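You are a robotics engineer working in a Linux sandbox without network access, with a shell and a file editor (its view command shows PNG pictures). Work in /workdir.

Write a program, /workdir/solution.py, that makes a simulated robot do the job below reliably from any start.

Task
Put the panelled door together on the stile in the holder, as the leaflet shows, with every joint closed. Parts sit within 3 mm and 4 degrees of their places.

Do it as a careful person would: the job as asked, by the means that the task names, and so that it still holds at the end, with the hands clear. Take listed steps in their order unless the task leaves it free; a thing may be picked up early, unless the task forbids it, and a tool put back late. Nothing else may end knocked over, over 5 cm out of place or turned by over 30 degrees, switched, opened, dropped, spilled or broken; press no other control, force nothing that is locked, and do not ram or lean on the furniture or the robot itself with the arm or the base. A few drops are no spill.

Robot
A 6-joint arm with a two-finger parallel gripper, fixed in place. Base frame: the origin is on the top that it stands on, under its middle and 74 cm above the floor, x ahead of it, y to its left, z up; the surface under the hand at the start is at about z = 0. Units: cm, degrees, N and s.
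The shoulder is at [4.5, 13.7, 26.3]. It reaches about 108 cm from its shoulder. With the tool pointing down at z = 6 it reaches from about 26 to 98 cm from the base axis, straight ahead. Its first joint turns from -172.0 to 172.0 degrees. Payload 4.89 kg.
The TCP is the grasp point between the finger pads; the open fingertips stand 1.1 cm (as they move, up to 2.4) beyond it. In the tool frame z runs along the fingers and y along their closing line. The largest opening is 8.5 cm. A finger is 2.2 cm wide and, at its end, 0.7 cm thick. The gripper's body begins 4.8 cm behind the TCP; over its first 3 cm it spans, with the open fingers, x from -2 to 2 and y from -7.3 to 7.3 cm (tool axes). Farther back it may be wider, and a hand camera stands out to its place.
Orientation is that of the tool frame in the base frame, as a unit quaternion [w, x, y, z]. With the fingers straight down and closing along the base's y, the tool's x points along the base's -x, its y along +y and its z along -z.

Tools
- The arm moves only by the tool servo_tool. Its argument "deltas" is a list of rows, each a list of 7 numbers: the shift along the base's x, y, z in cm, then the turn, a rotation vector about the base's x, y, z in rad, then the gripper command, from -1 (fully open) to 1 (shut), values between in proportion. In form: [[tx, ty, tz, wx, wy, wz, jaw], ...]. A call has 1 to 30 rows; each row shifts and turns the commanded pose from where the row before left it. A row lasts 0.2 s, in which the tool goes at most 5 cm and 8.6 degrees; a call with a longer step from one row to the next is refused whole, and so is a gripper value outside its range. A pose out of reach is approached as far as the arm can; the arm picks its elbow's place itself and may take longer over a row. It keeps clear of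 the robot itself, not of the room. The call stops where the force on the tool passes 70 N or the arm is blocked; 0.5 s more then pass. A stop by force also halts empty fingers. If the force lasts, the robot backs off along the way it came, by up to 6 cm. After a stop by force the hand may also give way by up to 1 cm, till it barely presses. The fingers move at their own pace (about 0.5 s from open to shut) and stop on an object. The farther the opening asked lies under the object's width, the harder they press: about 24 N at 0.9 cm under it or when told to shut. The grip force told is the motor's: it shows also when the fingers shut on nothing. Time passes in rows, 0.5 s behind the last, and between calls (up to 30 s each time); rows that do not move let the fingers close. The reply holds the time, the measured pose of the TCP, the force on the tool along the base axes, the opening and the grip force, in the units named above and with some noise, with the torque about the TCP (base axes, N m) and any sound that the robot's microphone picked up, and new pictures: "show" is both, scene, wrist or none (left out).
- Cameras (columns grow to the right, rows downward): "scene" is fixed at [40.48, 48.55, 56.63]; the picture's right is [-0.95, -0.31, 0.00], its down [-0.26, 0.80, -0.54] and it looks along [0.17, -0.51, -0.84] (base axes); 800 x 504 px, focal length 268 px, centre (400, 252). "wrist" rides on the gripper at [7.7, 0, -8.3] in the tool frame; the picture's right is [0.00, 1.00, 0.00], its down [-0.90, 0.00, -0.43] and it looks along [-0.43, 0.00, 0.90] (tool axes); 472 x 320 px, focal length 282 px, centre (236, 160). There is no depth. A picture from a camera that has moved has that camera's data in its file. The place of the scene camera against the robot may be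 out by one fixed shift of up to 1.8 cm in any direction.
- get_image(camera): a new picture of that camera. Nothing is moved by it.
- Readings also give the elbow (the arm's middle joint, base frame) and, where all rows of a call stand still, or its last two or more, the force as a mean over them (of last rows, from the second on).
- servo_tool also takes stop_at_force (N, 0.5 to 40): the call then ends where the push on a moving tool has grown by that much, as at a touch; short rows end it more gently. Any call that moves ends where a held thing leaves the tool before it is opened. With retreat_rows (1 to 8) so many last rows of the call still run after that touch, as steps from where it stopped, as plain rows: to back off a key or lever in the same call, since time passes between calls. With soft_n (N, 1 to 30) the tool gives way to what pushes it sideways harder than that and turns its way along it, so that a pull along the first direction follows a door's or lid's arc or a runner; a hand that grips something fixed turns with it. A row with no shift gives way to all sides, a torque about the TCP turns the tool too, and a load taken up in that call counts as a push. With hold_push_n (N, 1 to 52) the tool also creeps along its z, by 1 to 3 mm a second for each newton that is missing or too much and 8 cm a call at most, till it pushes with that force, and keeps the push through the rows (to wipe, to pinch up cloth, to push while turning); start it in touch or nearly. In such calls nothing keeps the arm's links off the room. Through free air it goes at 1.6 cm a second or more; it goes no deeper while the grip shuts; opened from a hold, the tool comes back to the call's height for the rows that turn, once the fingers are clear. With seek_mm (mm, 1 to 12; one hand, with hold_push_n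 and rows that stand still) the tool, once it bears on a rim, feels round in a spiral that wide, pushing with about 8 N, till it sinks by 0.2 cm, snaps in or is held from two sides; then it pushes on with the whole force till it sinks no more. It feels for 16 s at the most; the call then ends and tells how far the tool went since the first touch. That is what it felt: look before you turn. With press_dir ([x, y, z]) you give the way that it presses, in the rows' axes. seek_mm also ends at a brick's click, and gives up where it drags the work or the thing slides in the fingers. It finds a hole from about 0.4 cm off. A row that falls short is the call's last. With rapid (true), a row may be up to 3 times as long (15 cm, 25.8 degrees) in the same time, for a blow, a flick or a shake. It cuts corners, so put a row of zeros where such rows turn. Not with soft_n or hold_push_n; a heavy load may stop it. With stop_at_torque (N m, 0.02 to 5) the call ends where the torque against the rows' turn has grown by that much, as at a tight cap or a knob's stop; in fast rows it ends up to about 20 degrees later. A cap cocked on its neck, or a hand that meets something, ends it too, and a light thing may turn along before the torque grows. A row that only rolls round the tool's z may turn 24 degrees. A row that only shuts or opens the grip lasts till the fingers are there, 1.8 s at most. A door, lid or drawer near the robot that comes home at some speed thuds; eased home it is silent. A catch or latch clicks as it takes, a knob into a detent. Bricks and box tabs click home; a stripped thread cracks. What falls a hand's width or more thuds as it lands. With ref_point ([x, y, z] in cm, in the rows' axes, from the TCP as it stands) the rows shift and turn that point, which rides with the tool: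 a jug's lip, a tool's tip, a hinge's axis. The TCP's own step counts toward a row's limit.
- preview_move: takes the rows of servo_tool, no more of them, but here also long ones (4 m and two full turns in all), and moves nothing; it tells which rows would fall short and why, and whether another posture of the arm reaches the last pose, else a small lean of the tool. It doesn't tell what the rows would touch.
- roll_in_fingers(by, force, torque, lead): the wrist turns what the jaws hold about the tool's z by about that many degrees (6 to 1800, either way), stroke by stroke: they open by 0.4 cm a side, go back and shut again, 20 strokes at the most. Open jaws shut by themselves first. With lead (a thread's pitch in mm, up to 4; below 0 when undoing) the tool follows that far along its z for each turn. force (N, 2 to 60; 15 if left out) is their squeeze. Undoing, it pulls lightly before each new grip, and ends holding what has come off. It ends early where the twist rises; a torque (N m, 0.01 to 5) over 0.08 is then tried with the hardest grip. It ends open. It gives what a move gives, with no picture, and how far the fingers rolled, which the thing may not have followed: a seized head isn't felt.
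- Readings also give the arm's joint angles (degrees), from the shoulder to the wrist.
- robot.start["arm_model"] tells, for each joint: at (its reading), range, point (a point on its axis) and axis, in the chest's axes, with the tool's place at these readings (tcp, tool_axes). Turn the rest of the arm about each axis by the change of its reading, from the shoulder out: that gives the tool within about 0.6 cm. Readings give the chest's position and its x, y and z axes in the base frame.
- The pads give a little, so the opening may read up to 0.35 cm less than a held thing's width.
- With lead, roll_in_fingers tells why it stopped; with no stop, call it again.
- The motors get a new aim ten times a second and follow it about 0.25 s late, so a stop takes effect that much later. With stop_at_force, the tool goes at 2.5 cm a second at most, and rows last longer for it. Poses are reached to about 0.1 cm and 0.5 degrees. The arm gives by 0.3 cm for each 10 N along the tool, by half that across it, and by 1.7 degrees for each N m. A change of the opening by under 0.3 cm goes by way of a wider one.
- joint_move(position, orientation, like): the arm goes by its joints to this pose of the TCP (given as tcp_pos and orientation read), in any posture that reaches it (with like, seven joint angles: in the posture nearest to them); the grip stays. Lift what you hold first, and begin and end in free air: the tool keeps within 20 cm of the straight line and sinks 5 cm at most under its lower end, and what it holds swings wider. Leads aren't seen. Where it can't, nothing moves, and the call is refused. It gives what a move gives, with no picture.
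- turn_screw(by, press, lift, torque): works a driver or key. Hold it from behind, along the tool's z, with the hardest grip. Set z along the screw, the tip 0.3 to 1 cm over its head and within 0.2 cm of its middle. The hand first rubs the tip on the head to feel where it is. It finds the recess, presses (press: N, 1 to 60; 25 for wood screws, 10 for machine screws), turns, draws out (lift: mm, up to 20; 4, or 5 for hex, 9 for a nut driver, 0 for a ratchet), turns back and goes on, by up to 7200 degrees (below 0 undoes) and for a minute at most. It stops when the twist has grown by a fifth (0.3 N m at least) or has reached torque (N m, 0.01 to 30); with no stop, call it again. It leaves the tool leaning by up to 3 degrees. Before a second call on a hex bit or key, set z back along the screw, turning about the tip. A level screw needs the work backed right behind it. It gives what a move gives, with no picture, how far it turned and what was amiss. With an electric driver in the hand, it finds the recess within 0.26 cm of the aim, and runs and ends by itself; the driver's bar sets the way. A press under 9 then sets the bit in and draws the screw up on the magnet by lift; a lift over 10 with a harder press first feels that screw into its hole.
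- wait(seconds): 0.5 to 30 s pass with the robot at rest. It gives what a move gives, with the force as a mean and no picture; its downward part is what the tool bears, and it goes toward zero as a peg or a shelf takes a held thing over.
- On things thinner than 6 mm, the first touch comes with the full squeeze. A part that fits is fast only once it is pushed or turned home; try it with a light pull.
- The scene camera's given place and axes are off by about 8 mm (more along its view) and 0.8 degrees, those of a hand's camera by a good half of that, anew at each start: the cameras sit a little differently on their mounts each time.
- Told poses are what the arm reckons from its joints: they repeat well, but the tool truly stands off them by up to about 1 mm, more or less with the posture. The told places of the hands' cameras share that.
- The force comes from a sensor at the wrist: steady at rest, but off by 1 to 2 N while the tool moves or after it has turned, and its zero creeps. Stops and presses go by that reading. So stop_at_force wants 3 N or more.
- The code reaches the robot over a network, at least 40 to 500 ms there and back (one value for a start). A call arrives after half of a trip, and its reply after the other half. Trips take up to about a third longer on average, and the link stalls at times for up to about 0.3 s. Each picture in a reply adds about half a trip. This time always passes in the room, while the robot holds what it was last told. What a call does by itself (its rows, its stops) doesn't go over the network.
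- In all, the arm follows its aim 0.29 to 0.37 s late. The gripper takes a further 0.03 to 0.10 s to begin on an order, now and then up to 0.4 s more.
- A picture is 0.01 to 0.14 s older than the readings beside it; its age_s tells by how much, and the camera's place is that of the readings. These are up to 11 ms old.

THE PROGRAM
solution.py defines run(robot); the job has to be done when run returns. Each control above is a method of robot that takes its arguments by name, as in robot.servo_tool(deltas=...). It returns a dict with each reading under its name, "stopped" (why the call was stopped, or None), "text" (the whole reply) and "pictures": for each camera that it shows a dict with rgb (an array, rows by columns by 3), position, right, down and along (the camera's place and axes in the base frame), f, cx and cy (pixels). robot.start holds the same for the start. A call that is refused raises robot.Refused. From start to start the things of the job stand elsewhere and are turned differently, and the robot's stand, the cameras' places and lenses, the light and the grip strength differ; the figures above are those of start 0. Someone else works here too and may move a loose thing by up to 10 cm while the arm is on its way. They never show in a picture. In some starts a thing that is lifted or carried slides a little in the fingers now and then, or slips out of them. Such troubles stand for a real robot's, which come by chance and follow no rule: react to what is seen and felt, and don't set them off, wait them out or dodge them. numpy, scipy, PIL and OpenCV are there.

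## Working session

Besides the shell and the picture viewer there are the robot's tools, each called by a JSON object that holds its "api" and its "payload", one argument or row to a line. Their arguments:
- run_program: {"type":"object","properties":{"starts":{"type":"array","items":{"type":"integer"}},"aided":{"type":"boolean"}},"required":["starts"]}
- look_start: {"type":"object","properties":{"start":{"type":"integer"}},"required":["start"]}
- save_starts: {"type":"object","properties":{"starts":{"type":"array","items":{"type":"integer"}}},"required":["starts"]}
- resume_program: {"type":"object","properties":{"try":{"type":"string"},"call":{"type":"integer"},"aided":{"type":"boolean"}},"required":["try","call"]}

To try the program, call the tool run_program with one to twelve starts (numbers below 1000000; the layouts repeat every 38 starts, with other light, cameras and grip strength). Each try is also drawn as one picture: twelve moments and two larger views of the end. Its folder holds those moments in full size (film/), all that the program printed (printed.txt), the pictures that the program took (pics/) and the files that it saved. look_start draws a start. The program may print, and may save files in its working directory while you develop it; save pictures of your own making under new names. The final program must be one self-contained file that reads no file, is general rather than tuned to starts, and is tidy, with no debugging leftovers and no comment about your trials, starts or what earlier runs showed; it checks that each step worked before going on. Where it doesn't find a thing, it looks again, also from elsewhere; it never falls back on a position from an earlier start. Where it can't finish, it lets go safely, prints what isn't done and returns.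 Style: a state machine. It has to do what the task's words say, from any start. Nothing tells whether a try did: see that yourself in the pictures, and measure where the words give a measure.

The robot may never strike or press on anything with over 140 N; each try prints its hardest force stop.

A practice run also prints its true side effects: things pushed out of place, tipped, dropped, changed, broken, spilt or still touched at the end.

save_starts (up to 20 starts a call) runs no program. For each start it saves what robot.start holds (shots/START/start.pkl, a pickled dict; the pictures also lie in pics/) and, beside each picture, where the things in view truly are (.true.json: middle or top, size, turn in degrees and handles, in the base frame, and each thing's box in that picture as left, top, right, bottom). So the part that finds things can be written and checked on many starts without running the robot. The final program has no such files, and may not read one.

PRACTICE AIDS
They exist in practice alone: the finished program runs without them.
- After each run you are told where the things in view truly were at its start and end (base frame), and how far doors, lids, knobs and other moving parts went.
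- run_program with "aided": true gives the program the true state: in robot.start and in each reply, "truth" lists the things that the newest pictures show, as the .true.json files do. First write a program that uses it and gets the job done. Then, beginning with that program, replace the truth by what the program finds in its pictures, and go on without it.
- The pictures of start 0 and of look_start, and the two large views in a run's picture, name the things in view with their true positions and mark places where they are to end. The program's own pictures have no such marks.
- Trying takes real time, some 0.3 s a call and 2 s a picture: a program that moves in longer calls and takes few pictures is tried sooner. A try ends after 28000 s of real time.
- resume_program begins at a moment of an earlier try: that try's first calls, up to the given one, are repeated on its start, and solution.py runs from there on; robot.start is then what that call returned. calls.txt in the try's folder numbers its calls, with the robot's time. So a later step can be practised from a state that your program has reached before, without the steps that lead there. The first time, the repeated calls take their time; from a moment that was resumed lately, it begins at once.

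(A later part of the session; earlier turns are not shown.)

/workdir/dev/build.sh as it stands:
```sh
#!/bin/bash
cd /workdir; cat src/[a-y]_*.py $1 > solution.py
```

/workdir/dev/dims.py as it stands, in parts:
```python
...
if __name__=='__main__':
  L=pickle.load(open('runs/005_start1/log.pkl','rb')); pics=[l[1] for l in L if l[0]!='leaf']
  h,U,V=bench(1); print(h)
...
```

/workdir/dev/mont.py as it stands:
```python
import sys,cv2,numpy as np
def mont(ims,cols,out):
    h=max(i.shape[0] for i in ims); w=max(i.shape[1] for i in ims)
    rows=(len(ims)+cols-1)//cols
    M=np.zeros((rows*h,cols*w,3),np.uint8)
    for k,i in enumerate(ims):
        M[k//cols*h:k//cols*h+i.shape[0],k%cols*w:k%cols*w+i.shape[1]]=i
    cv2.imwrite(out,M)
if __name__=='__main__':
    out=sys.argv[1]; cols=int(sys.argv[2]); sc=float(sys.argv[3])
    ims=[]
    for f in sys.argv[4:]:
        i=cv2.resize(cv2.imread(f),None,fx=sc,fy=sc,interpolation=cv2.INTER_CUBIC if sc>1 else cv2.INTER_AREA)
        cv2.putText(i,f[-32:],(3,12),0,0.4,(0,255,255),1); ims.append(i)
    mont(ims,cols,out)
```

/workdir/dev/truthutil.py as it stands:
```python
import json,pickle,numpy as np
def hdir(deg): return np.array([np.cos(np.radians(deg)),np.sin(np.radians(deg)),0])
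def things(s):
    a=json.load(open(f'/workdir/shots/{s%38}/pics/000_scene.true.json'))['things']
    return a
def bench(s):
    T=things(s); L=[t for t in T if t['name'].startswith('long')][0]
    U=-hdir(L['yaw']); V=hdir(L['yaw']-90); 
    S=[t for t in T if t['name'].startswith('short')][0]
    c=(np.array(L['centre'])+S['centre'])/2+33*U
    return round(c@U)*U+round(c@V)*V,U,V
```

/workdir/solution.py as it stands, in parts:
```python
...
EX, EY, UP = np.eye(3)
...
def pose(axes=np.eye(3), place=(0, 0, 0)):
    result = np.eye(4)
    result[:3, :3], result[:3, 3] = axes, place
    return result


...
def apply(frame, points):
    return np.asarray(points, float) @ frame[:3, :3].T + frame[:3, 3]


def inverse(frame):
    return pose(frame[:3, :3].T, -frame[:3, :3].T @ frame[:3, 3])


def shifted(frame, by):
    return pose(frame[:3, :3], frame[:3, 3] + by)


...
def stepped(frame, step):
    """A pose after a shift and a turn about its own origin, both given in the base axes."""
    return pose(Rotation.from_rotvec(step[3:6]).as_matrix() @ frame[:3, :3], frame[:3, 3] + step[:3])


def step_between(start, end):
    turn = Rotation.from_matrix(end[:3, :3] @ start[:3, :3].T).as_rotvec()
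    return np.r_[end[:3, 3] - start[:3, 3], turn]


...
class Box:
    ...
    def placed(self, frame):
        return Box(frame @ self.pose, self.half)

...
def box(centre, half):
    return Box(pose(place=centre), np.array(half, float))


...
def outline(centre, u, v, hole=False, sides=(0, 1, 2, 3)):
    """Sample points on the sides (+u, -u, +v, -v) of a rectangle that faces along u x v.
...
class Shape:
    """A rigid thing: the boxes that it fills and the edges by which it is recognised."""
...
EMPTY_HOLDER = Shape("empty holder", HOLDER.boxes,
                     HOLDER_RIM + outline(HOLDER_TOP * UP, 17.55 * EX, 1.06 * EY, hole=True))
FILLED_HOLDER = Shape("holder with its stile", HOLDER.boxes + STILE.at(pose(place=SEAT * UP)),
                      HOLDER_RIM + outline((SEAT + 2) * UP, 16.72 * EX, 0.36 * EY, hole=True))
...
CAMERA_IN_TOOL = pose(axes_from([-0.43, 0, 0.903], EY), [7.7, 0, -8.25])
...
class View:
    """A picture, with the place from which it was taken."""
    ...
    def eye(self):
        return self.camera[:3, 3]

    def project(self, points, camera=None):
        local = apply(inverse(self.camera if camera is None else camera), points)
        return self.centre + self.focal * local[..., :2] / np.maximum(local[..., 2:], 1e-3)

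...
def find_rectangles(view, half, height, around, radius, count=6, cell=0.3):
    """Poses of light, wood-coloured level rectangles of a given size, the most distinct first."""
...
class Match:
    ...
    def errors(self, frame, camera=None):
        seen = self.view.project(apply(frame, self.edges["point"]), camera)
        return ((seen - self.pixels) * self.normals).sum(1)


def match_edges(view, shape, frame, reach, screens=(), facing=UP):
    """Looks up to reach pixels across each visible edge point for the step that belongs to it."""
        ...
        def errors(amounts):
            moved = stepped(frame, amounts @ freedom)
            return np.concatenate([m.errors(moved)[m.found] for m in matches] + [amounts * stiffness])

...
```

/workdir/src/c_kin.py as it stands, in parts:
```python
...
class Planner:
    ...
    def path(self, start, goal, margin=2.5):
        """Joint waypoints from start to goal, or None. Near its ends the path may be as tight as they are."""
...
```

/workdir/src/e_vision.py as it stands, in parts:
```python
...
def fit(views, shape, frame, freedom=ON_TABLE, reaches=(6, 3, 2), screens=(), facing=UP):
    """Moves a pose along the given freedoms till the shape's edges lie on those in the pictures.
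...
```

{"api": "run_program", "payload": {
  "starts": [2,3,4,9,12,15,19,22,29,33],
  "aided": true
}}

```text
start 2: the program ran to its end; ended at 86 s after 30 calls; force stops 0; side effects: none; picture: runs/008_start2/film.png
truly, at the start (base frame, cm): door stile middle [43.4, -15.8, 1.0], turned -177.0 degrees; end rail middle [72.7, -18.7, 1.0], turned -170.0 degrees; end rail middle [91.9, -26.4, 1.0], turned 143.0 degrees; twin-grooved rail middle [80.7, -24.6, 1.0], turned 177.0 degrees; long walnut panel middle [14.0, -34.5, 8.6], turned -180.0 degrees; short walnut panel middle [14.0, -25.5, 8.6], turned -180.0 degrees; door stile middle [47.0, -30.0, 3.2], turned -180.0 degrees; leaflet middle [74.6, -51.3, 13.3], turned 178.0 degrees
truly, at the end (base frame, cm): door stile middle [43.4, -15.8, 1.0], turned -177.0 degrees; end rail middle [72.7, -18.7, 1.0], turned -170.0 degrees; end rail middle [91.9, -26.4, 1.0], turned 143.0 degrees; twin-grooved rail middle [80.7, -24.6, 1.0], turned 177.0 degrees; long walnut panel middle [14.0, -34.5, 8.6], turned -180.0 degrees; short walnut panel middle [14.0, -25.5, 8.6], turned -180.0 degrees; door stile middle [47.0, -30.0, 3.2], turned -180.0 degrees

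start 3: the program ran to its end; ended at 91 s after 34 calls; force stops 0; side effects: none; picture: runs/008_start3/film.png
truly, at the start (base frame, cm): door stile middle [44.0, -17.0, 1.0], turned -173.0 degrees; end rail middle [74.1, -28.4, 1.0], turned 179.0 degrees; end rail middle [92.0, -24.6, 1.0], turned -149.0 degrees; twin-grooved rail middle [80.6, -24.7, 1.0], turned 178.0 degrees; long walnut panel middle [14.0, -34.5, 8.6], turned 180.0 degrees; short walnut panel middle [14.0, -25.5, 8.6], turned 180.0 degrees; door stile middle [51.8, -25.1, 2.0], turned -1.0 degrees; leaflet middle [71.4, -51.3, 13.3], turned -180.0 degrees
truly, at the end (base frame, cm): door stile middle [44.0, -17.0, 1.0], turned -173.0 degrees; end rail middle [74.1, -28.4, 1.0], turned 179.0 degrees; end rail middle [92.0, -24.6, 1.0], turned -149.0 degrees; twin-grooved rail middle [80.6, -24.7, 1.0], turned 178.0 degrees; long walnut panel middle [14.0, -34.5, 8.6], turned 180.0 degrees; short walnut panel middle [14.0, -25.5, 8.6], turned 180.0 degrees; door stile middle [51.8, -25.1, 2.0], turned -1.0 degrees; leaflet middle [71.4, -51.3, 13.3], turned -180.0 degrees

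start 4: the program ran to its end; ended at 63 s after 28 calls; force stops 0; side effects: none; picture: runs/008_start4/film.png
truly, at the start (base frame, cm): door stile middle [35.7, 19.4, 1.0], turned -153.0 degrees; end rail middle [67.2, 26.8, 1.0], turned -156.0 degrees; end rail middle [76.4, 45.6, 1.0], turned -140.0 degrees; twin-grooved rail middle [71.0, 40.9, 1.0], turned -131.0 degrees; long walnut panel middle [27.2, -14.5, 8.6], turned -135.0 degrees; short walnut panel middle [20.9, -8.1, 8.6], turned -135.0 degrees; door stile middle [47.4, 12.0, 3.2], turned -135.0 degrees
truly, at the end (base frame, cm): door stile middle [35.7, 19.4, 1.0], turned -153.0 degrees; end rail middle [67.2, 26.8, 1.0], turned -156.0 degrees; end rail middle [76.4, 45.6, 1.0], turned -140.0 degrees; twin-grooved rail middle [71.0, 40.9, 1.0], turned -131.0 degrees; long walnut panel middle [27.2, -14.5, 8.6], turned -135.0 degrees; short walnut panel middle [20.9, -8.1, 8.6], turned -135.0 degrees; door stile middle [47.4, 12.0, 3.2], turned -135.0 degrees
none side [67.2, 26.8, 1.0] -1

start 9: the program ran to its end; ended at 90 s after 33 calls; force stops 0; side effects: none; picture: runs/008_start9/film.png
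truly, at the start (base frame, cm): door stile middle [39.5, 15.1, 1.0], turned -116.0 degrees; end rail middle [70.1, 31.5, 1.0], turned -114.0 degrees; end rail middle [77.0, 50.6, 1.0], turned -113.0 degrees; twin-grooved rail middle [78.8, 35.4, 1.0], turned -137.0 degrees; long walnut panel middle [34.3, -14.5, 8.6], turned -135.0 degrees; short walnut panel middle [27.9, -8.1, 8.6], turned -135.0 degrees; door stile middle [49.7, -7.7, 2.0], turned -126.0 degrees
truly, at the end (base frame, cm): door stile middle [39.5, 15.1, 1.0], turned -116.0 degrees; end rail middle [70.1, 31.5, 1.0], turned -114.0 degrees; end rail middle [77.0, 50.6, 1.0], turned -113.0 degrees; twin-grooved rail middle [78.8, 35.4, 1.0], turned -137.0 degrees; long walnut panel middle [34.3, -14.5, 8.6], turned -135.0 degrees; short walnut panel middle [27.9, -8.1, 8.6], turned -135.0 degrees; door stile middle [49.7, -7.7, 2.0], turned -126.0 degrees

start 12: the program ran to its end; ended at 86 s after 33 calls; force stops 0; side effects: none; picture: runs/008_start12/film.png
truly, at the start (base frame, cm): door stile middle [43.7, 20.1, 1.0], turned -134.0 degrees; end rail middle [65.5, 29.8, 1.0], turned -129.0 degrees; end rail middle [71.5, 47.5, 1.0], turned -130.0 degrees; twin-grooved rail middle [70.5, 38.4, 1.0], turned -132.0 degrees; long walnut panel middle [27.2, -14.5, 8.6], turned -135.0 degrees; short walnut panel middle [20.9, -8.1, 8.6], turned -135.0 degrees; door stile middle [49.0, 4.7, 2.0], turned -132.0 degrees
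truly, at the end (base frame, cm): door stile middle [43.7, 20.1, 1.0], turned -134.0 degrees; end rail middle [65.5, 29.8, 1.0], turned -129.0 degrees; end rail middle [71.5, 47.5, 1.0], turned -130.0 degrees; twin-grooved rail middle [70.5, 38.4, 1.0], turned -132.0 degrees; long walnut panel middle [27.2, -14.5, 8.6], turned -135.0 degrees; short walnut panel middle [20.9, -8.1, 8.6], turned -135.0 degrees; door stile middle [49.0, 4.7, 2.0], turned -132.0 degrees; leaflet middle [85.7, 17.2, 13.3], turned -139.0 degrees

start 15: the program ran to its end; ended at 96 s after 35 calls; force stops 0; side effects: none; picture: runs/008_start15/film.png
truly, at the start (base frame, cm): door stile middle [17.8, 37.0, 1.0], turned -92.0 degrees; end rail middle [25.2, 61.3, 1.0], turned -89.0 degrees; end rail middle [27.1, 81.3, 1.0], turned -114.0 degrees; twin-grooved rail middle [30.4, 71.0, 1.0], turned -92.0 degrees; long walnut panel middle [34.5, 4.0, 8.6], turned -90.0 degrees; short walnut panel middle [25.5, 4.0, 8.6], turned -90.0 degrees; door stile middle [41.7, 23.6, 2.0], turned -95.0 degrees
truly, at the end (base frame, cm): door stile middle [17.8, 37.0, 1.0], turned -92.0 degrees; end rail middle [25.2, 61.3, 1.0], turned -89.0 degrees; end rail middle [27.1, 81.3, 1.0], turned -114.0 degrees; twin-grooved rail middle [30.4, 71.0, 1.0], turned -92.0 degrees; long walnut panel middle [34.5, 4.0, 8.6], turned -90.0 degrees; short walnut panel middle [25.5, 4.0, 8.6], turned -90.0 degrees; door stile middle [41.7, 23.6, 2.0], turned -95.0 degrees

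start 19: the program ran to its end; ended at 98 s after 33 calls; force stops 0; side effects: none; picture: runs/008_start19/film.png
truly, at the start (base frame, cm): door stile middle [16.5, 50.4, 1.0], turned -72.0 degrees; end rail middle [29.4, 74.7, 1.0], turned -89.0 degrees; end rail middle [27.0, 91.1, 1.0], turned -58.0 degrees; twin-grooved rail middle [29.0, 80.5, 1.0], turned -89.0 degrees; long walnut panel middle [34.5, 14.0, 8.6], turned -90.0 degrees; short walnut panel middle [25.5, 14.0, 8.6], turned -90.0 degrees; door stile middle [30.0, 47.0, 3.2], turned -90.0 degrees
truly, at the end (base frame, cm): door stile middle [16.5, 50.4, 1.0], turned -72.0 degrees; end rail middle [29.4, 74.7, 1.0], turned -89.0 degrees; end rail middle [27.0, 91.1, 1.0], turned -58.0 degrees; twin-grooved rail middle [29.0, 80.5, 1.0], turned -89.0 degrees; long walnut panel middle [34.5, 14.0, 8.6], turned -90.0 degrees; short walnut panel middle [25.5, 14.0, 8.6], turned -90.0 degrees; door stile middle [30.0, 47.0, 3.2], turned -90.0 degrees

start 22: the program ran to its end; ended at 91 s after 32 calls; force stops 0; side effects: none; picture: runs/008_start22/film.png
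truly, at the start (base frame, cm): door stile middle [44.3, -16.6, 1.0], turned -170.0 degrees; end rail middle [71.6, -30.5, 1.0], turned 165.0 degrees; end rail middle [87.3, -19.9, 1.0], turned 175.0 degrees; twin-grooved rail middle [80.6, -26.5, 1.0], turned -178.0 degrees; long walnut panel middle [14.0, -34.5, 8.6], turned 180.0 degrees; short walnut panel middle [14.0, -25.5, 8.6], turned 180.0 degrees; door stile middle [34.8, -43.5, 2.0], turned -7.0 degrees
truly, at the end (base frame, cm): door stile middle [44.3, -16.6, 1.0], turned -170.0 degrees; end rail middle [71.6, -30.5, 1.0], turned 165.0 degrees; end rail middle [87.3, -19.9, 1.0], turned 175.0 degrees; twin-grooved rail middle [80.6, -26.5, 1.0], turned -178.0 degrees; long walnut panel middle [14.0, -34.5, 8.6], turned 180.0 degrees; short walnut panel middle [14.0, -25.5, 8.6], turned 180.0 degrees; door stile middle [34.8, -43.5, 2.0], turned -7.0 degrees

start 29: the program ran to its end; ended at 88 s after 33 calls; force stops 0; side effects: none; picture: runs/008_start29/film.png
truly, at the start (base frame, cm): door stile middle [19.0, 45.1, 1.0], turned -95.0 degrees; end rail middle [24.8, 67.7, 1.0], turned -91.0 degrees; end rail middle [23.4, 83.0, 1.0], turned -99.0 degrees; twin-grooved rail middle [24.4, 73.9, 1.0], turned -85.0 degrees; long walnut panel middle [34.5, 9.0, 8.6], turned -90.0 degrees; short walnut panel middle [25.5, 9.0, 8.6], turned -90.0 degrees; door stile middle [39.9, 42.5, 2.0], turned 81.0 degrees; leaflet middle [57.5, 64.4, 13.3], turned -91.0 degrees
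truly, at the end (base frame, cm): door stile middle [19.0, 45.1, 1.0], turned -95.0 degrees; end rail middle [24.8, 67.7, 1.0], turned -91.0 degrees; end rail middle [23.4, 83.0, 1.0], turned -99.0 degrees; twin-grooved rail middle [32.2, 77.6, 1.0], turned -89.0 degrees; long walnut panel middle [34.5, 9.0, 8.6], turned -90.0 degrees; short walnut panel middle [25.5, 9.0, 8.6], turned -90.0 degrees; door stile middle [39.9, 42.5, 2.0], turned 81.0 degrees; leaflet middle [57.5, 64.4, 13.3], turned -91.0 degrees

start 33: the program ran to its end; ended at 80 s after 31 calls; force stops 0; side effects: none; picture: runs/008_start33/film.png
truly, at the start (base frame, cm): door stile middle [33.4, 9.6, 1.0], turned -137.0 degrees; end rail middle [67.4, 22.5, 1.0], turned -138.0 degrees; end rail middle [77.7, 37.0, 1.0], turned -115.0 degrees; twin-grooved rail middle [70.9, 30.8, 1.0], turned -142.0 degrees; long walnut panel middle [27.2, -21.6, 8.6], turned -135.0 degrees; short walnut panel middle [20.9, -15.2, 8.6], turned -135.0 degrees; door stile middle [47.4, 4.9, 3.2], turned -135.0 degrees; leaflet middle [79.5, 3.8, 13.3], turned -140.0 degrees
truly, at the end (base frame, cm): door stile middle [33.4, 9.6, 1.0], turned -137.0 degrees; end rail middle [67.4, 22.5, 1.0], turned -138.0 degrees; end rail middle [77.7, 37.0, 1.0], turned -115.0 degrees; twin-grooved rail middle [70.9, 30.8, 1.0], turned -142.0 degrees; long walnut panel middle [27.2, -21.6, 8.6], turned -135.0 degrees; short walnut panel middle [20.9, -15.2, 8.6], turned -135.0 degrees; door stile middle [47.4, 4.9, 3.2], turned -135.0 degrees
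```

```bash
cd /workdir; cat > dev/show.py <<'E'
import sys,pickle,glob,cv2,numpy as np
sys.path.insert(0,'dev')
from mont import mont
# show.py out cols scale tagprefix runs...
out,cols,sc,tag=sys.argv[1],int(sys.argv[2]),float(sys.argv[3]),sys.argv[4]
ims=[]
for r in sys.argv[5:]:
    for e in pickle.load(open(r+'/log.pkl','rb'))['log']:
        if (tag[:1]=='#' and str(e['n']) in tag[1:].split(',')) or (tag[:1]!='#' and e['tag'].startswith(tag)):
            i=cv2.resize(np.ascontiguousarray(e['pic']['rgb'][...,::-1]),(int(472*sc),int(320*sc)),interpolation=cv2.INTER_CUBIC if sc>1 else cv2.INTER_AREA)
            cv2.putText(i,f"{r.split('start')[-1]} #{e['n']} {e['tag']}",(3,12),0,.4,(0,255,255),1); ims.append(i)
mont(ims,cols,out)
E
python3 dev/show.py view/m1.png 3 1 flat runs/00[78]_*
```

```text
(no output)
```

View /workdir/view/m1.png

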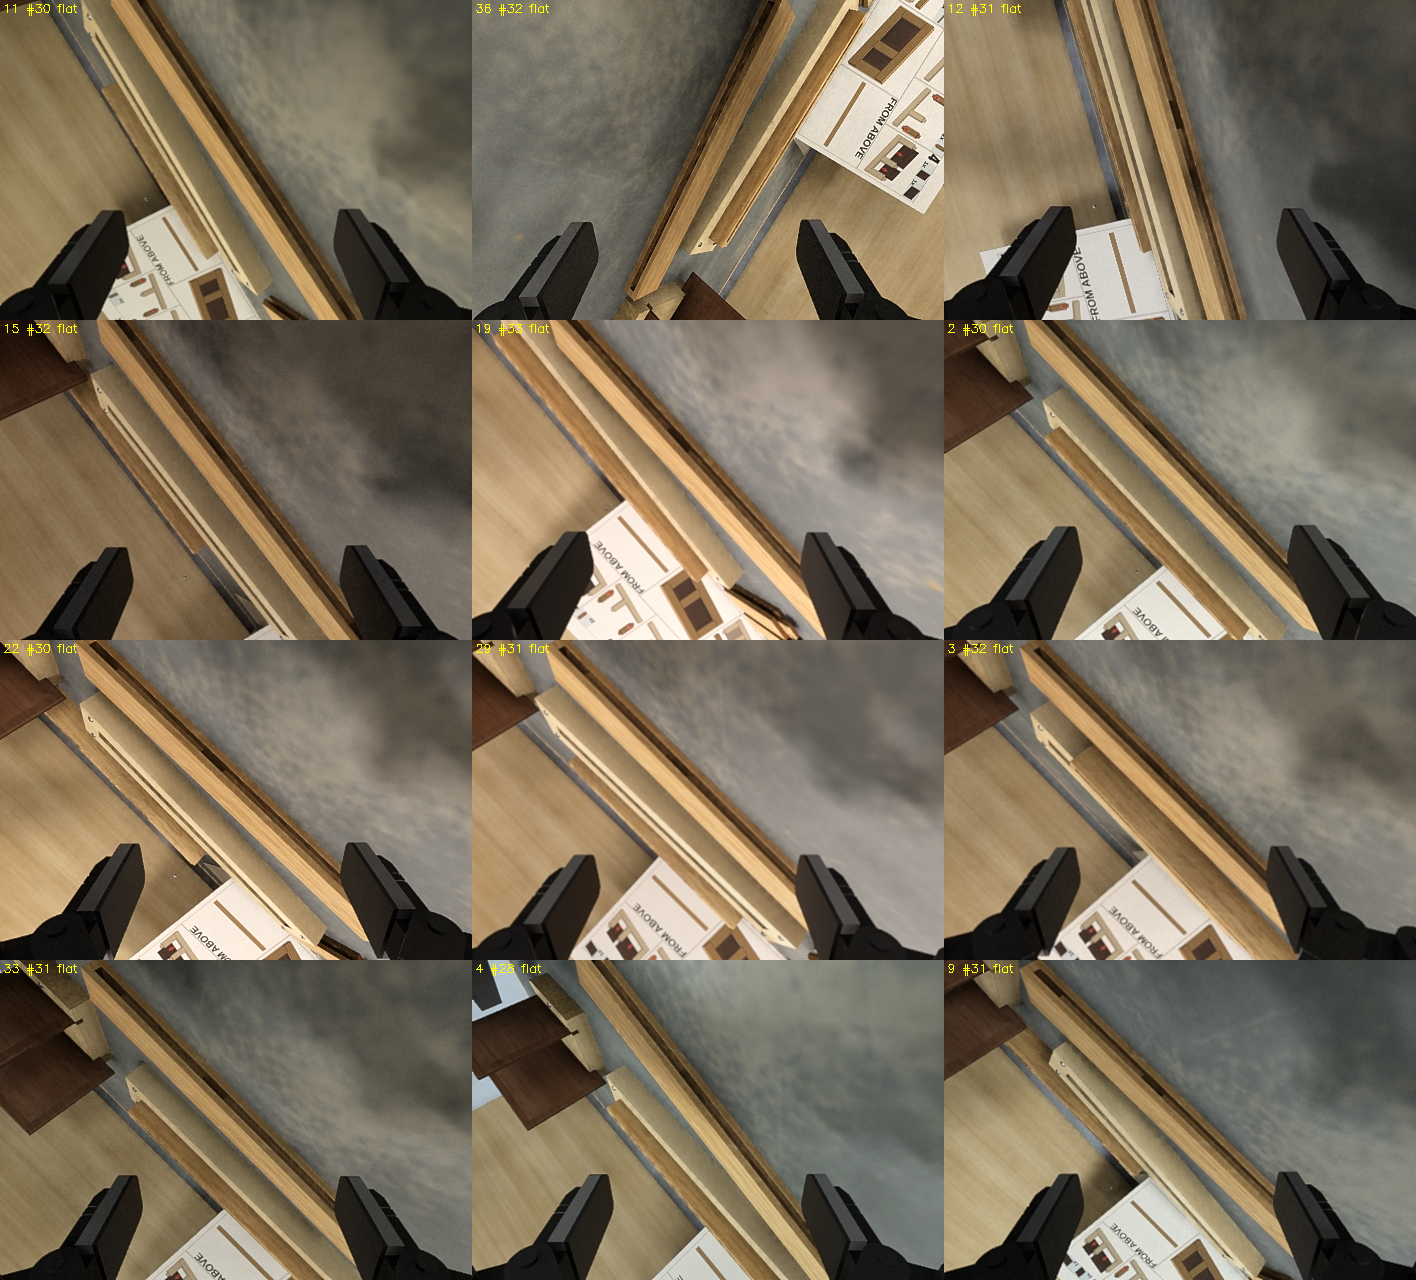

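```bash
cd /workdir; cat > dev/t_cal.py <<'E'
import sys,time,glob; sys.path[:0]=['dev','.']
import solution as S
from solution import *
from truthutil import *
def fingers(y0=4.25,w=1.1,tip=1.1,x0=0):
    sides=[]
    for s in (1,-1):
        sides+=outline(np.array([x0,s*y0,tip-1.6]),1.6*UP,-s*w*EX,hole=True,sides=(0,2,3))
    return Shape('f',[],sides)
def calib(views,shape,H,fp=None,usef=False,freef=False,fixz=True,mount=None,reaches=(12,6,3,2),holdm=False):
    mount=np.eye(4) if mount is None else mount; fp=np.array([4.25,1.1,1.1,0]) if fp is None else fp
    for reach in reaches:
        for v in views: v.camera=v.told@mount
        ms=[match_edges(v,shape,H,reach) for v in views]
        F=fingers(*fp); fs=[match_edges(v,F,v.tool,reach,facing=None) for v in views] if usef else []
        def err(x):
            M=mount if holdm else stepped(mount,x[:6]); G=stepped(H,np.r_[x[6],x[7],0 if fixz else x[8],0,0,x[9]])
            r=[m.errors(G,m.view.told@M)[m.found] for m in ms]
            for m in fs:
                p=m.edges['point'].copy()
                if freef:
                    p[:,1]+=np.sign(p[:,1])*x[10]; p[:,0]+=-m.edges['outward'][:,0]*x[11]+x[13]; p[:,2]+=x[12]
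                r.append(WF*((m.view.project(apply(m.view.tool,p),m.view.told@M)-m.pixels)*m.normals).sum(1)[m.found])
            return np.concatenate(r+[x*.3])
        s=least_squares(err,np.zeros(14),loss='cauchy',f_scale=reach/5,max_nfev=15); x=s.x
        if not holdm: mount=stepped(mount,x[:6])
        H=stepped(H,np.r_[x[6],x[7],0 if fixz else x[8],0,0,x[9]]); fp=fp+x[10:]
    for v in views: v.camera=v.told@mount
    return mount,H,fp,np.median(np.abs(s.fun))
def load(r):
    s=int(r.split('start')[-1]); D=pickle.load(open(r+'/log.pkl','rb')); V=[]
    for e in D['log']:
        if e['cam']!='wrist': continue
        v=View(e['pic']); v.tag=e['tag']; l=e['last']; v.n=e['n']; v.truth=e['truth']
        v.tool=pose(Rotation.from_quat(np.roll(l["orientation"], -1)).as_matrix(), l["tcp_pos"]); v.gap=l['finger_gap']
        v.screens=[box([0,s_*(4.3+1),-4],[1.3,1,5.2]).placed(v.tool) for s_ in (1,-1)]
        V.append(v)
    return s,V
WF=1
if __name__=='__main__':
  np.set_printoptions(suppress=True,linewidth=200); A=[];B=[]
  for r in sorted(glob.glob('runs/00[78]_*')):
    s,V=load(r); h,U,_=bench(s); V=[v for v in V if v.tag in('survey','calib')]
    shape=FILLED_HOLDER if things(s)[6]['centre'][2]>3 else EMPTY_HOLDER
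    sc,H=find_rectangles(V[2],(20,3.6),3,h,10)[0]; H=shifted(H,-3*UP)
    M,H,_,mad=calib(V,shape,H,fixz=False); e1=H[:3,3]-h
    M,H,_,mad=calib(V,shape,shifted(H,-H[2,3]*UP),mount=M)
    for v in V: v.screens=[]
    _,_,fp,_=calib(V,shape,H,usef=True,freef=True,mount=M,reaches=(8,4,2),holdm=True)
    m=step_between(np.eye(4),M); yaw=(np.degrees(np.arctan2(H[1,0],H[0,0]))+22)%45-22
    print(s,'mount',m[:3].round(2),np.degrees(m[3:]).round(2),'err',e1.round(2),(H[:3,3]-h).round(2),round(yaw,2),'mad',round(mad,2),'fing',fp.round(2)); A.append(fp)
    B+=[step_between(CAMERA_IN_TOOL,inverse(v.tool)@v.told) for v in V]
  print(np.mean(A,0),np.median(A,0),np.std(A,0)); print(np.mean(B,0),np.std(B,0))
E
dev/build.sh; time python3 dev/t_cal.py
```

```text
11 mount [0.19 0.31 0.22] [ 0.32 -0.01  0.32] err [ 0.13  0.09 -0.06] [0.12 0.11 0.  ] 0.02 mad 0.11 fing [ 4.82  1.36  2.29 -0.99]
36 mount [ 0.49 -0.14 -0.19] [ 0.49 -0.04  0.67] err [ 0.1  -0.15 -0.05] [ 0.1  -0.15  0.  ] -0.07 mad 0.08 fing [ 5.02  1.44  2.7  -1.38]
12 mount [ 0.21  0.29 -0.03] [ 0.19 -0.26 -0.52] err [-0.12  0.02 -0.06] [-0.13  0.03  0.  ] 0.01 mad 0.13 fing [ 4.94  1.27  2.65 -1.15]
15 mount [-0.08 -0.39  0.33] [0.31 0.24 0.44] err [ 0.01  0.02 -0.12] [0.   0.06 0.  ] 0.03 mad 0.12 fing [ 7.98  2.27  8.81 -6.6 ]
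19 mount [0.37 0.12 0.38] [-0.27  0.07 -0.1 ] err [ 0.13 -0.01 -0.02] [ 0.12 -0.    0.  ] 0.03 mad 0.13 fing [ 3.57  1.01 -0.38  1.2 ]
2 mount [-0.17  0.3   0.28] [-0.27 -0.03  0.26] err [ 0.03 -0.07 -0.07] [ 0.06 -0.07  0.  ] 0.06 mad 0.1 fing [ 4.34  1.23  1.21 -0.14]
22 mount [-0.36  0.37 -0.3 ] [-0.11  0.28  0.19] err [-0.08  0.04 -0.1 ] [-0.05  0.05  0.  ] 0.01 mad 0.11 fing [ 5.62  1.6   4.19 -2.26]
29 mount [ 0.49  0.18 -0.46] [ 0.96 -0.22 -0.06] err [-0.01  0.08 -0.21] [-0.03  0.16  0.  ] -0.02 mad 0.19 fing [ 5.16  1.45  3.04 -1.64]
3 mount [ 0.23  0.22 -1.01] [0.37 0.41 0.22] err [ 0.12 -0.03 -0.09] [ 0.15 -0.03  0.  ] -0.03 mad 0.12 fing [ 6.6   1.87  6.72 -4.24]
33 mount [-0.14 -0.25 -0.51] [-0.27  0.08 -0.24] err [-0.04  0.13 -0.09] [-0.02  0.15  0.  ] 0.05 mad 0.1 fing [ 6.26  1.58  5.43 -3.53]
4 mount [ 0.08 -0.33 -0.82] [-0.48 -0.08  0.02] err [-0.09  0.09 -0.14] [-0.11  0.11  0.  ] 0.05 mad 0.14 fing [ 15.02   4.22  26.01 -20.28]
9 mount [ 0.01 -0.07 -0.7 ] [-0.08  0.26  0.5 ] err [-0.17  0.04 -0.09] [-0.15  0.06  0.  ] 0.01 mad 0.12 fing [ 39.13   9.33  81.6  -65.91]
[ 9.03844968  2.38620555 12.02265105 -8.91002238] [ 5.38981116  1.51624227  3.61763733 -1.94685615] [ 9.51156316  2.2433163  21.98540044 18.00586088]
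[-0.0332473   0.01615226  0.01490218  0.00018076 -0.00021326  0.00018354] [0.07811314 0.07457785 0.03832692 0.00126037 0.00140769 0.00092174]
real	0m6.649s
user	0m11.147s
sys	0m0.117s
```

```bash
cd /workdir; cat > dev/t_cal2.py <<'E'
from t_cal import *
import t_cal
np.set_printoptions(suppress=True,linewidth=200)
for lin in (1.0,2.0):
  S.LINEAR=lin; A=[]; ims=[]
  for r in sorted(glob.glob('runs/00[78]_*')):
    s,V=load(r); h,U,_=bench(s); V=[v for v in V if v.tag in('survey','calib')]
    shape=FILLED_HOLDER if things(s)[6]['centre'][2]>3 else EMPTY_HOLDER
    sc,H=find_rectangles(V[2],(20,3.6),3,h,10)[0]; H=shifted(H,-3*UP)
    M,H,_,mad=calib(V,shape,H,fixz=False)
    ms=[match_edges(v,shape,H,2) for v in V]; bias=np.median(np.concatenate([m.errors(H)[m.found] for m in ms]))
    pv=np.array([fit([v],shape,H,np.eye(6)[[0,1,2,5]],(2,2))[0][:3,3]-H[:3,3] for v in V])
    v=V[0]; v.rgb=np.mean([w.rgb for w in V],0); v.screens=[]; v.camera=stepped(CAMERA_IN_TOOL,np.mean([step_between(CAMERA_IN_TOOL,inverse(w.tool)@w.told) for w in V],0))@M
    F=fingers(4.26,1.1,1.1); T,sup,n=fit([v],F,np.eye(4),np.eye(6)[:3],(8,4,2,2),facing=None)
    m=match_edges(v,F,T,3,facing=None); e=m.errors(T)
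    print(s,'bias %.2f'%bias,'H',(H[:3,3]-h).round(2),'pv',pv.std(0).round(2),'fing',T[:3,3].round(2),round(sup,2),np.array([np.median(e[m.found&(m.edges['side']==k)]) for k in range(6)]).round(1)); A.append(T[:3,3])
    if s in (2,3):
        im=cv2.resize((255*(v.rgb[200:,:200,::-1]/255)**.6).astype('u1'),None,fx=3,fy=3)
        for p in v.project(apply(T,F.edges['point'])): cv2.circle(im,(int(p[0]*3+1.5),int((p[1]-200)*3+1.5)),1,(0,0,255),-1)
        ims.append(im)
  print(np.mean(A,0),np.std(A,0))
cv2.imwrite('view/m1.png',np.hstack(ims))
E
python3 dev/t_cal2.py 2>&1 | grep -v Warn
```

```text
11 bias -0.21 H [ 0.14  0.09 -0.08] pv [0.01 0.04 0.11] fing [0.1  0.02 0.07] 0.59 [ 0.1  2.1  0.  -0.  -0.   2.2]
36 bias -0.09 H [ 0.1  -0.15 -0.06] pv [0.02 0.03 0.03] fing [0.15 0.02 0.01] 0.56 [ 0.3  2.6  0.1 -0.1 -0.1  2.5]
12 bias -0.19 H [-0.12  0.02 -0.06] pv [0.02 0.02 0.14] fing [-0.    0.02  0.06] 0.83 [-0.1 -0.2 -0.5  0.1  3.1 -0.1]
15 bias -0.16 H [ 0.01  0.02 -0.14] pv [0.01 0.03 0.11] fing [0.24 0.02 0.15] 0.56 [-0.   2.5 -0.   0.   0.   2.5]
19 bias -0.25 H [ 0.13 -0.01 -0.02] pv [0.01 0.06 0.14] fing [ 0.11 -0.06 -0.  ] 0.59 [ 0.2  2.1  0.1 -0.1  0.   2.2]
2 bias -0.18 H [ 0.03 -0.07 -0.08] pv [0.04 0.01 0.14] fing [0.15 0.01 0.06] 0.59 [-0.   2.1  0.   0.1  0.   2.4]
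22 bias -0.13 H [-0.08  0.04 -0.11] pv [0.02 0.01 0.08] fing [-0.01 -0.06  0.1 ] 0.81 [-0.  -0.3 -0.2 -0.   2.4 -0. ]
29 bias -0.23 H [-0.01  0.08 -0.2 ] pv [0.02 0.11 0.15] fing [0.12 0.1  0.09] 0.59 [ 0.7  2.1  0.2 -0.1 -0.   2. ]
3 bias -0.22 H [ 0.12 -0.04 -0.1 ] pv [0.08 0.02 0.06] fing [0.15 0.08 0.06] 0.59 [ 0.1  1.8  0.1 -0.   0.   2. ]
33 bias -0.14 H [-0.04  0.12 -0.09] pv [0.05 0.04 0.1 ] fing [0.07 0.03 0.13] 0.81 [-0.  -0.3 -0.2  0.   2.8 -0. ]
4 bias -0.12 H [-0.09  0.09 -0.14] pv [0.08 0.05 0.1 ] fing [0.28 0.03 0.12] 0.56 [ 0.   2.1  0.1 -0.   0.   2.2]
9 bias -0.23 H [-0.16  0.04 -0.09] pv [0.04 0.03 0.14] fing [ 0.03 -0.03  0.1 ] 0.81 [-0.  -0.3 -0.5  0.   3.  -0. ]
[0.11658177 0.01386841 0.08054247] [0.08336107 0.04539728 0.04365225]
11 bias -0.06 H [ 0.13  0.09 -0.06] pv [0.01 0.02 0.03] fing [0.12 0.01 0.05] 0.59 [ 0.1  2.5  0.  -0.  -0.   2.6]
36 bias 0.00 H [ 0.1  -0.15 -0.05] pv [0.01 0.01 0.01] fing [0.16 0.02 0.  ] 0.56 [ 0.3  2.9  0.1 -0.1 -0.1  2.6]
12 bias -0.07 H [-0.12  0.02 -0.06] pv [0.01 0.01 0.03] fing [-0.02  0.03  0.05] 0.83 [-0.  -0.2 -0.2  0.   1.  -0.1]
15 bias -0.05 H [ 0.01  0.02 -0.12] pv [0.01 0.02 0.02] fing [0.02 0.02 0.13] 0.81 [-0.  -0.1 -0.1  0.1  2.8 -0.1]
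19 bias -0.08 H [ 0.13 -0.01 -0.02] pv [0.01 0.03 0.04] fing [ 0.14 -0.06 -0.01] 0.56 [ 0.2  2.6  0.1 -0.1 -0.   2.6]
2 bias -0.05 H [ 0.03 -0.07 -0.07] pv [0.01 0.   0.04] fing [-0.04  0.01  0.04] 0.81 [ 0.  -0.2 -0.2 -0.   2.4  0. ]
22 bias -0.05 H [-0.08  0.04 -0.1 ] pv [0.01 0.   0.01] fing [-0.01 -0.06  0.09] 0.81 [ 0.  -0.1 -0.1 -0.   2.6 -0. ]
29 bias -0.11 H [-0.01  0.08 -0.21] pv [0.01 0.05 0.04] fing [0.17 0.1  0.08] 0.59 [ 0.9  2.6  0.1 -0.1 -0.   2.4]
3 bias -0.05 H [ 0.12 -0.03 -0.09] pv [0.02 0.   0.1 ] fing [0.18 0.08 0.05] 0.59 [ 0.1  2.3  0.1 -0.  -0.   2.4]
33 bias -0.03 H [-0.04  0.13 -0.09] pv [0.02 0.02 0.03] fing [0.07 0.03 0.13] 0.81 [ 0.  -0.1 -0.1 -0.   2.6  0. ]
4 bias -0.03 H [-0.09  0.09 -0.14] pv [0.03 0.02 0.03] fing [0.3  0.03 0.11] 0.56 [ 0.1  2.5  0.  -0.1 -0.   2.5]
9 bias -0.08 H [-0.17  0.04 -0.09] pv [0.01 0.01 0.04] fing [ 0.03 -0.03  0.1 ] 0.81 [ 0.  -0.2 -0.2  0.   2.4 -0. ]
[0.09317013 0.01509473 0.06769527] [0.09649065 0.04576763 0.04366941]
```

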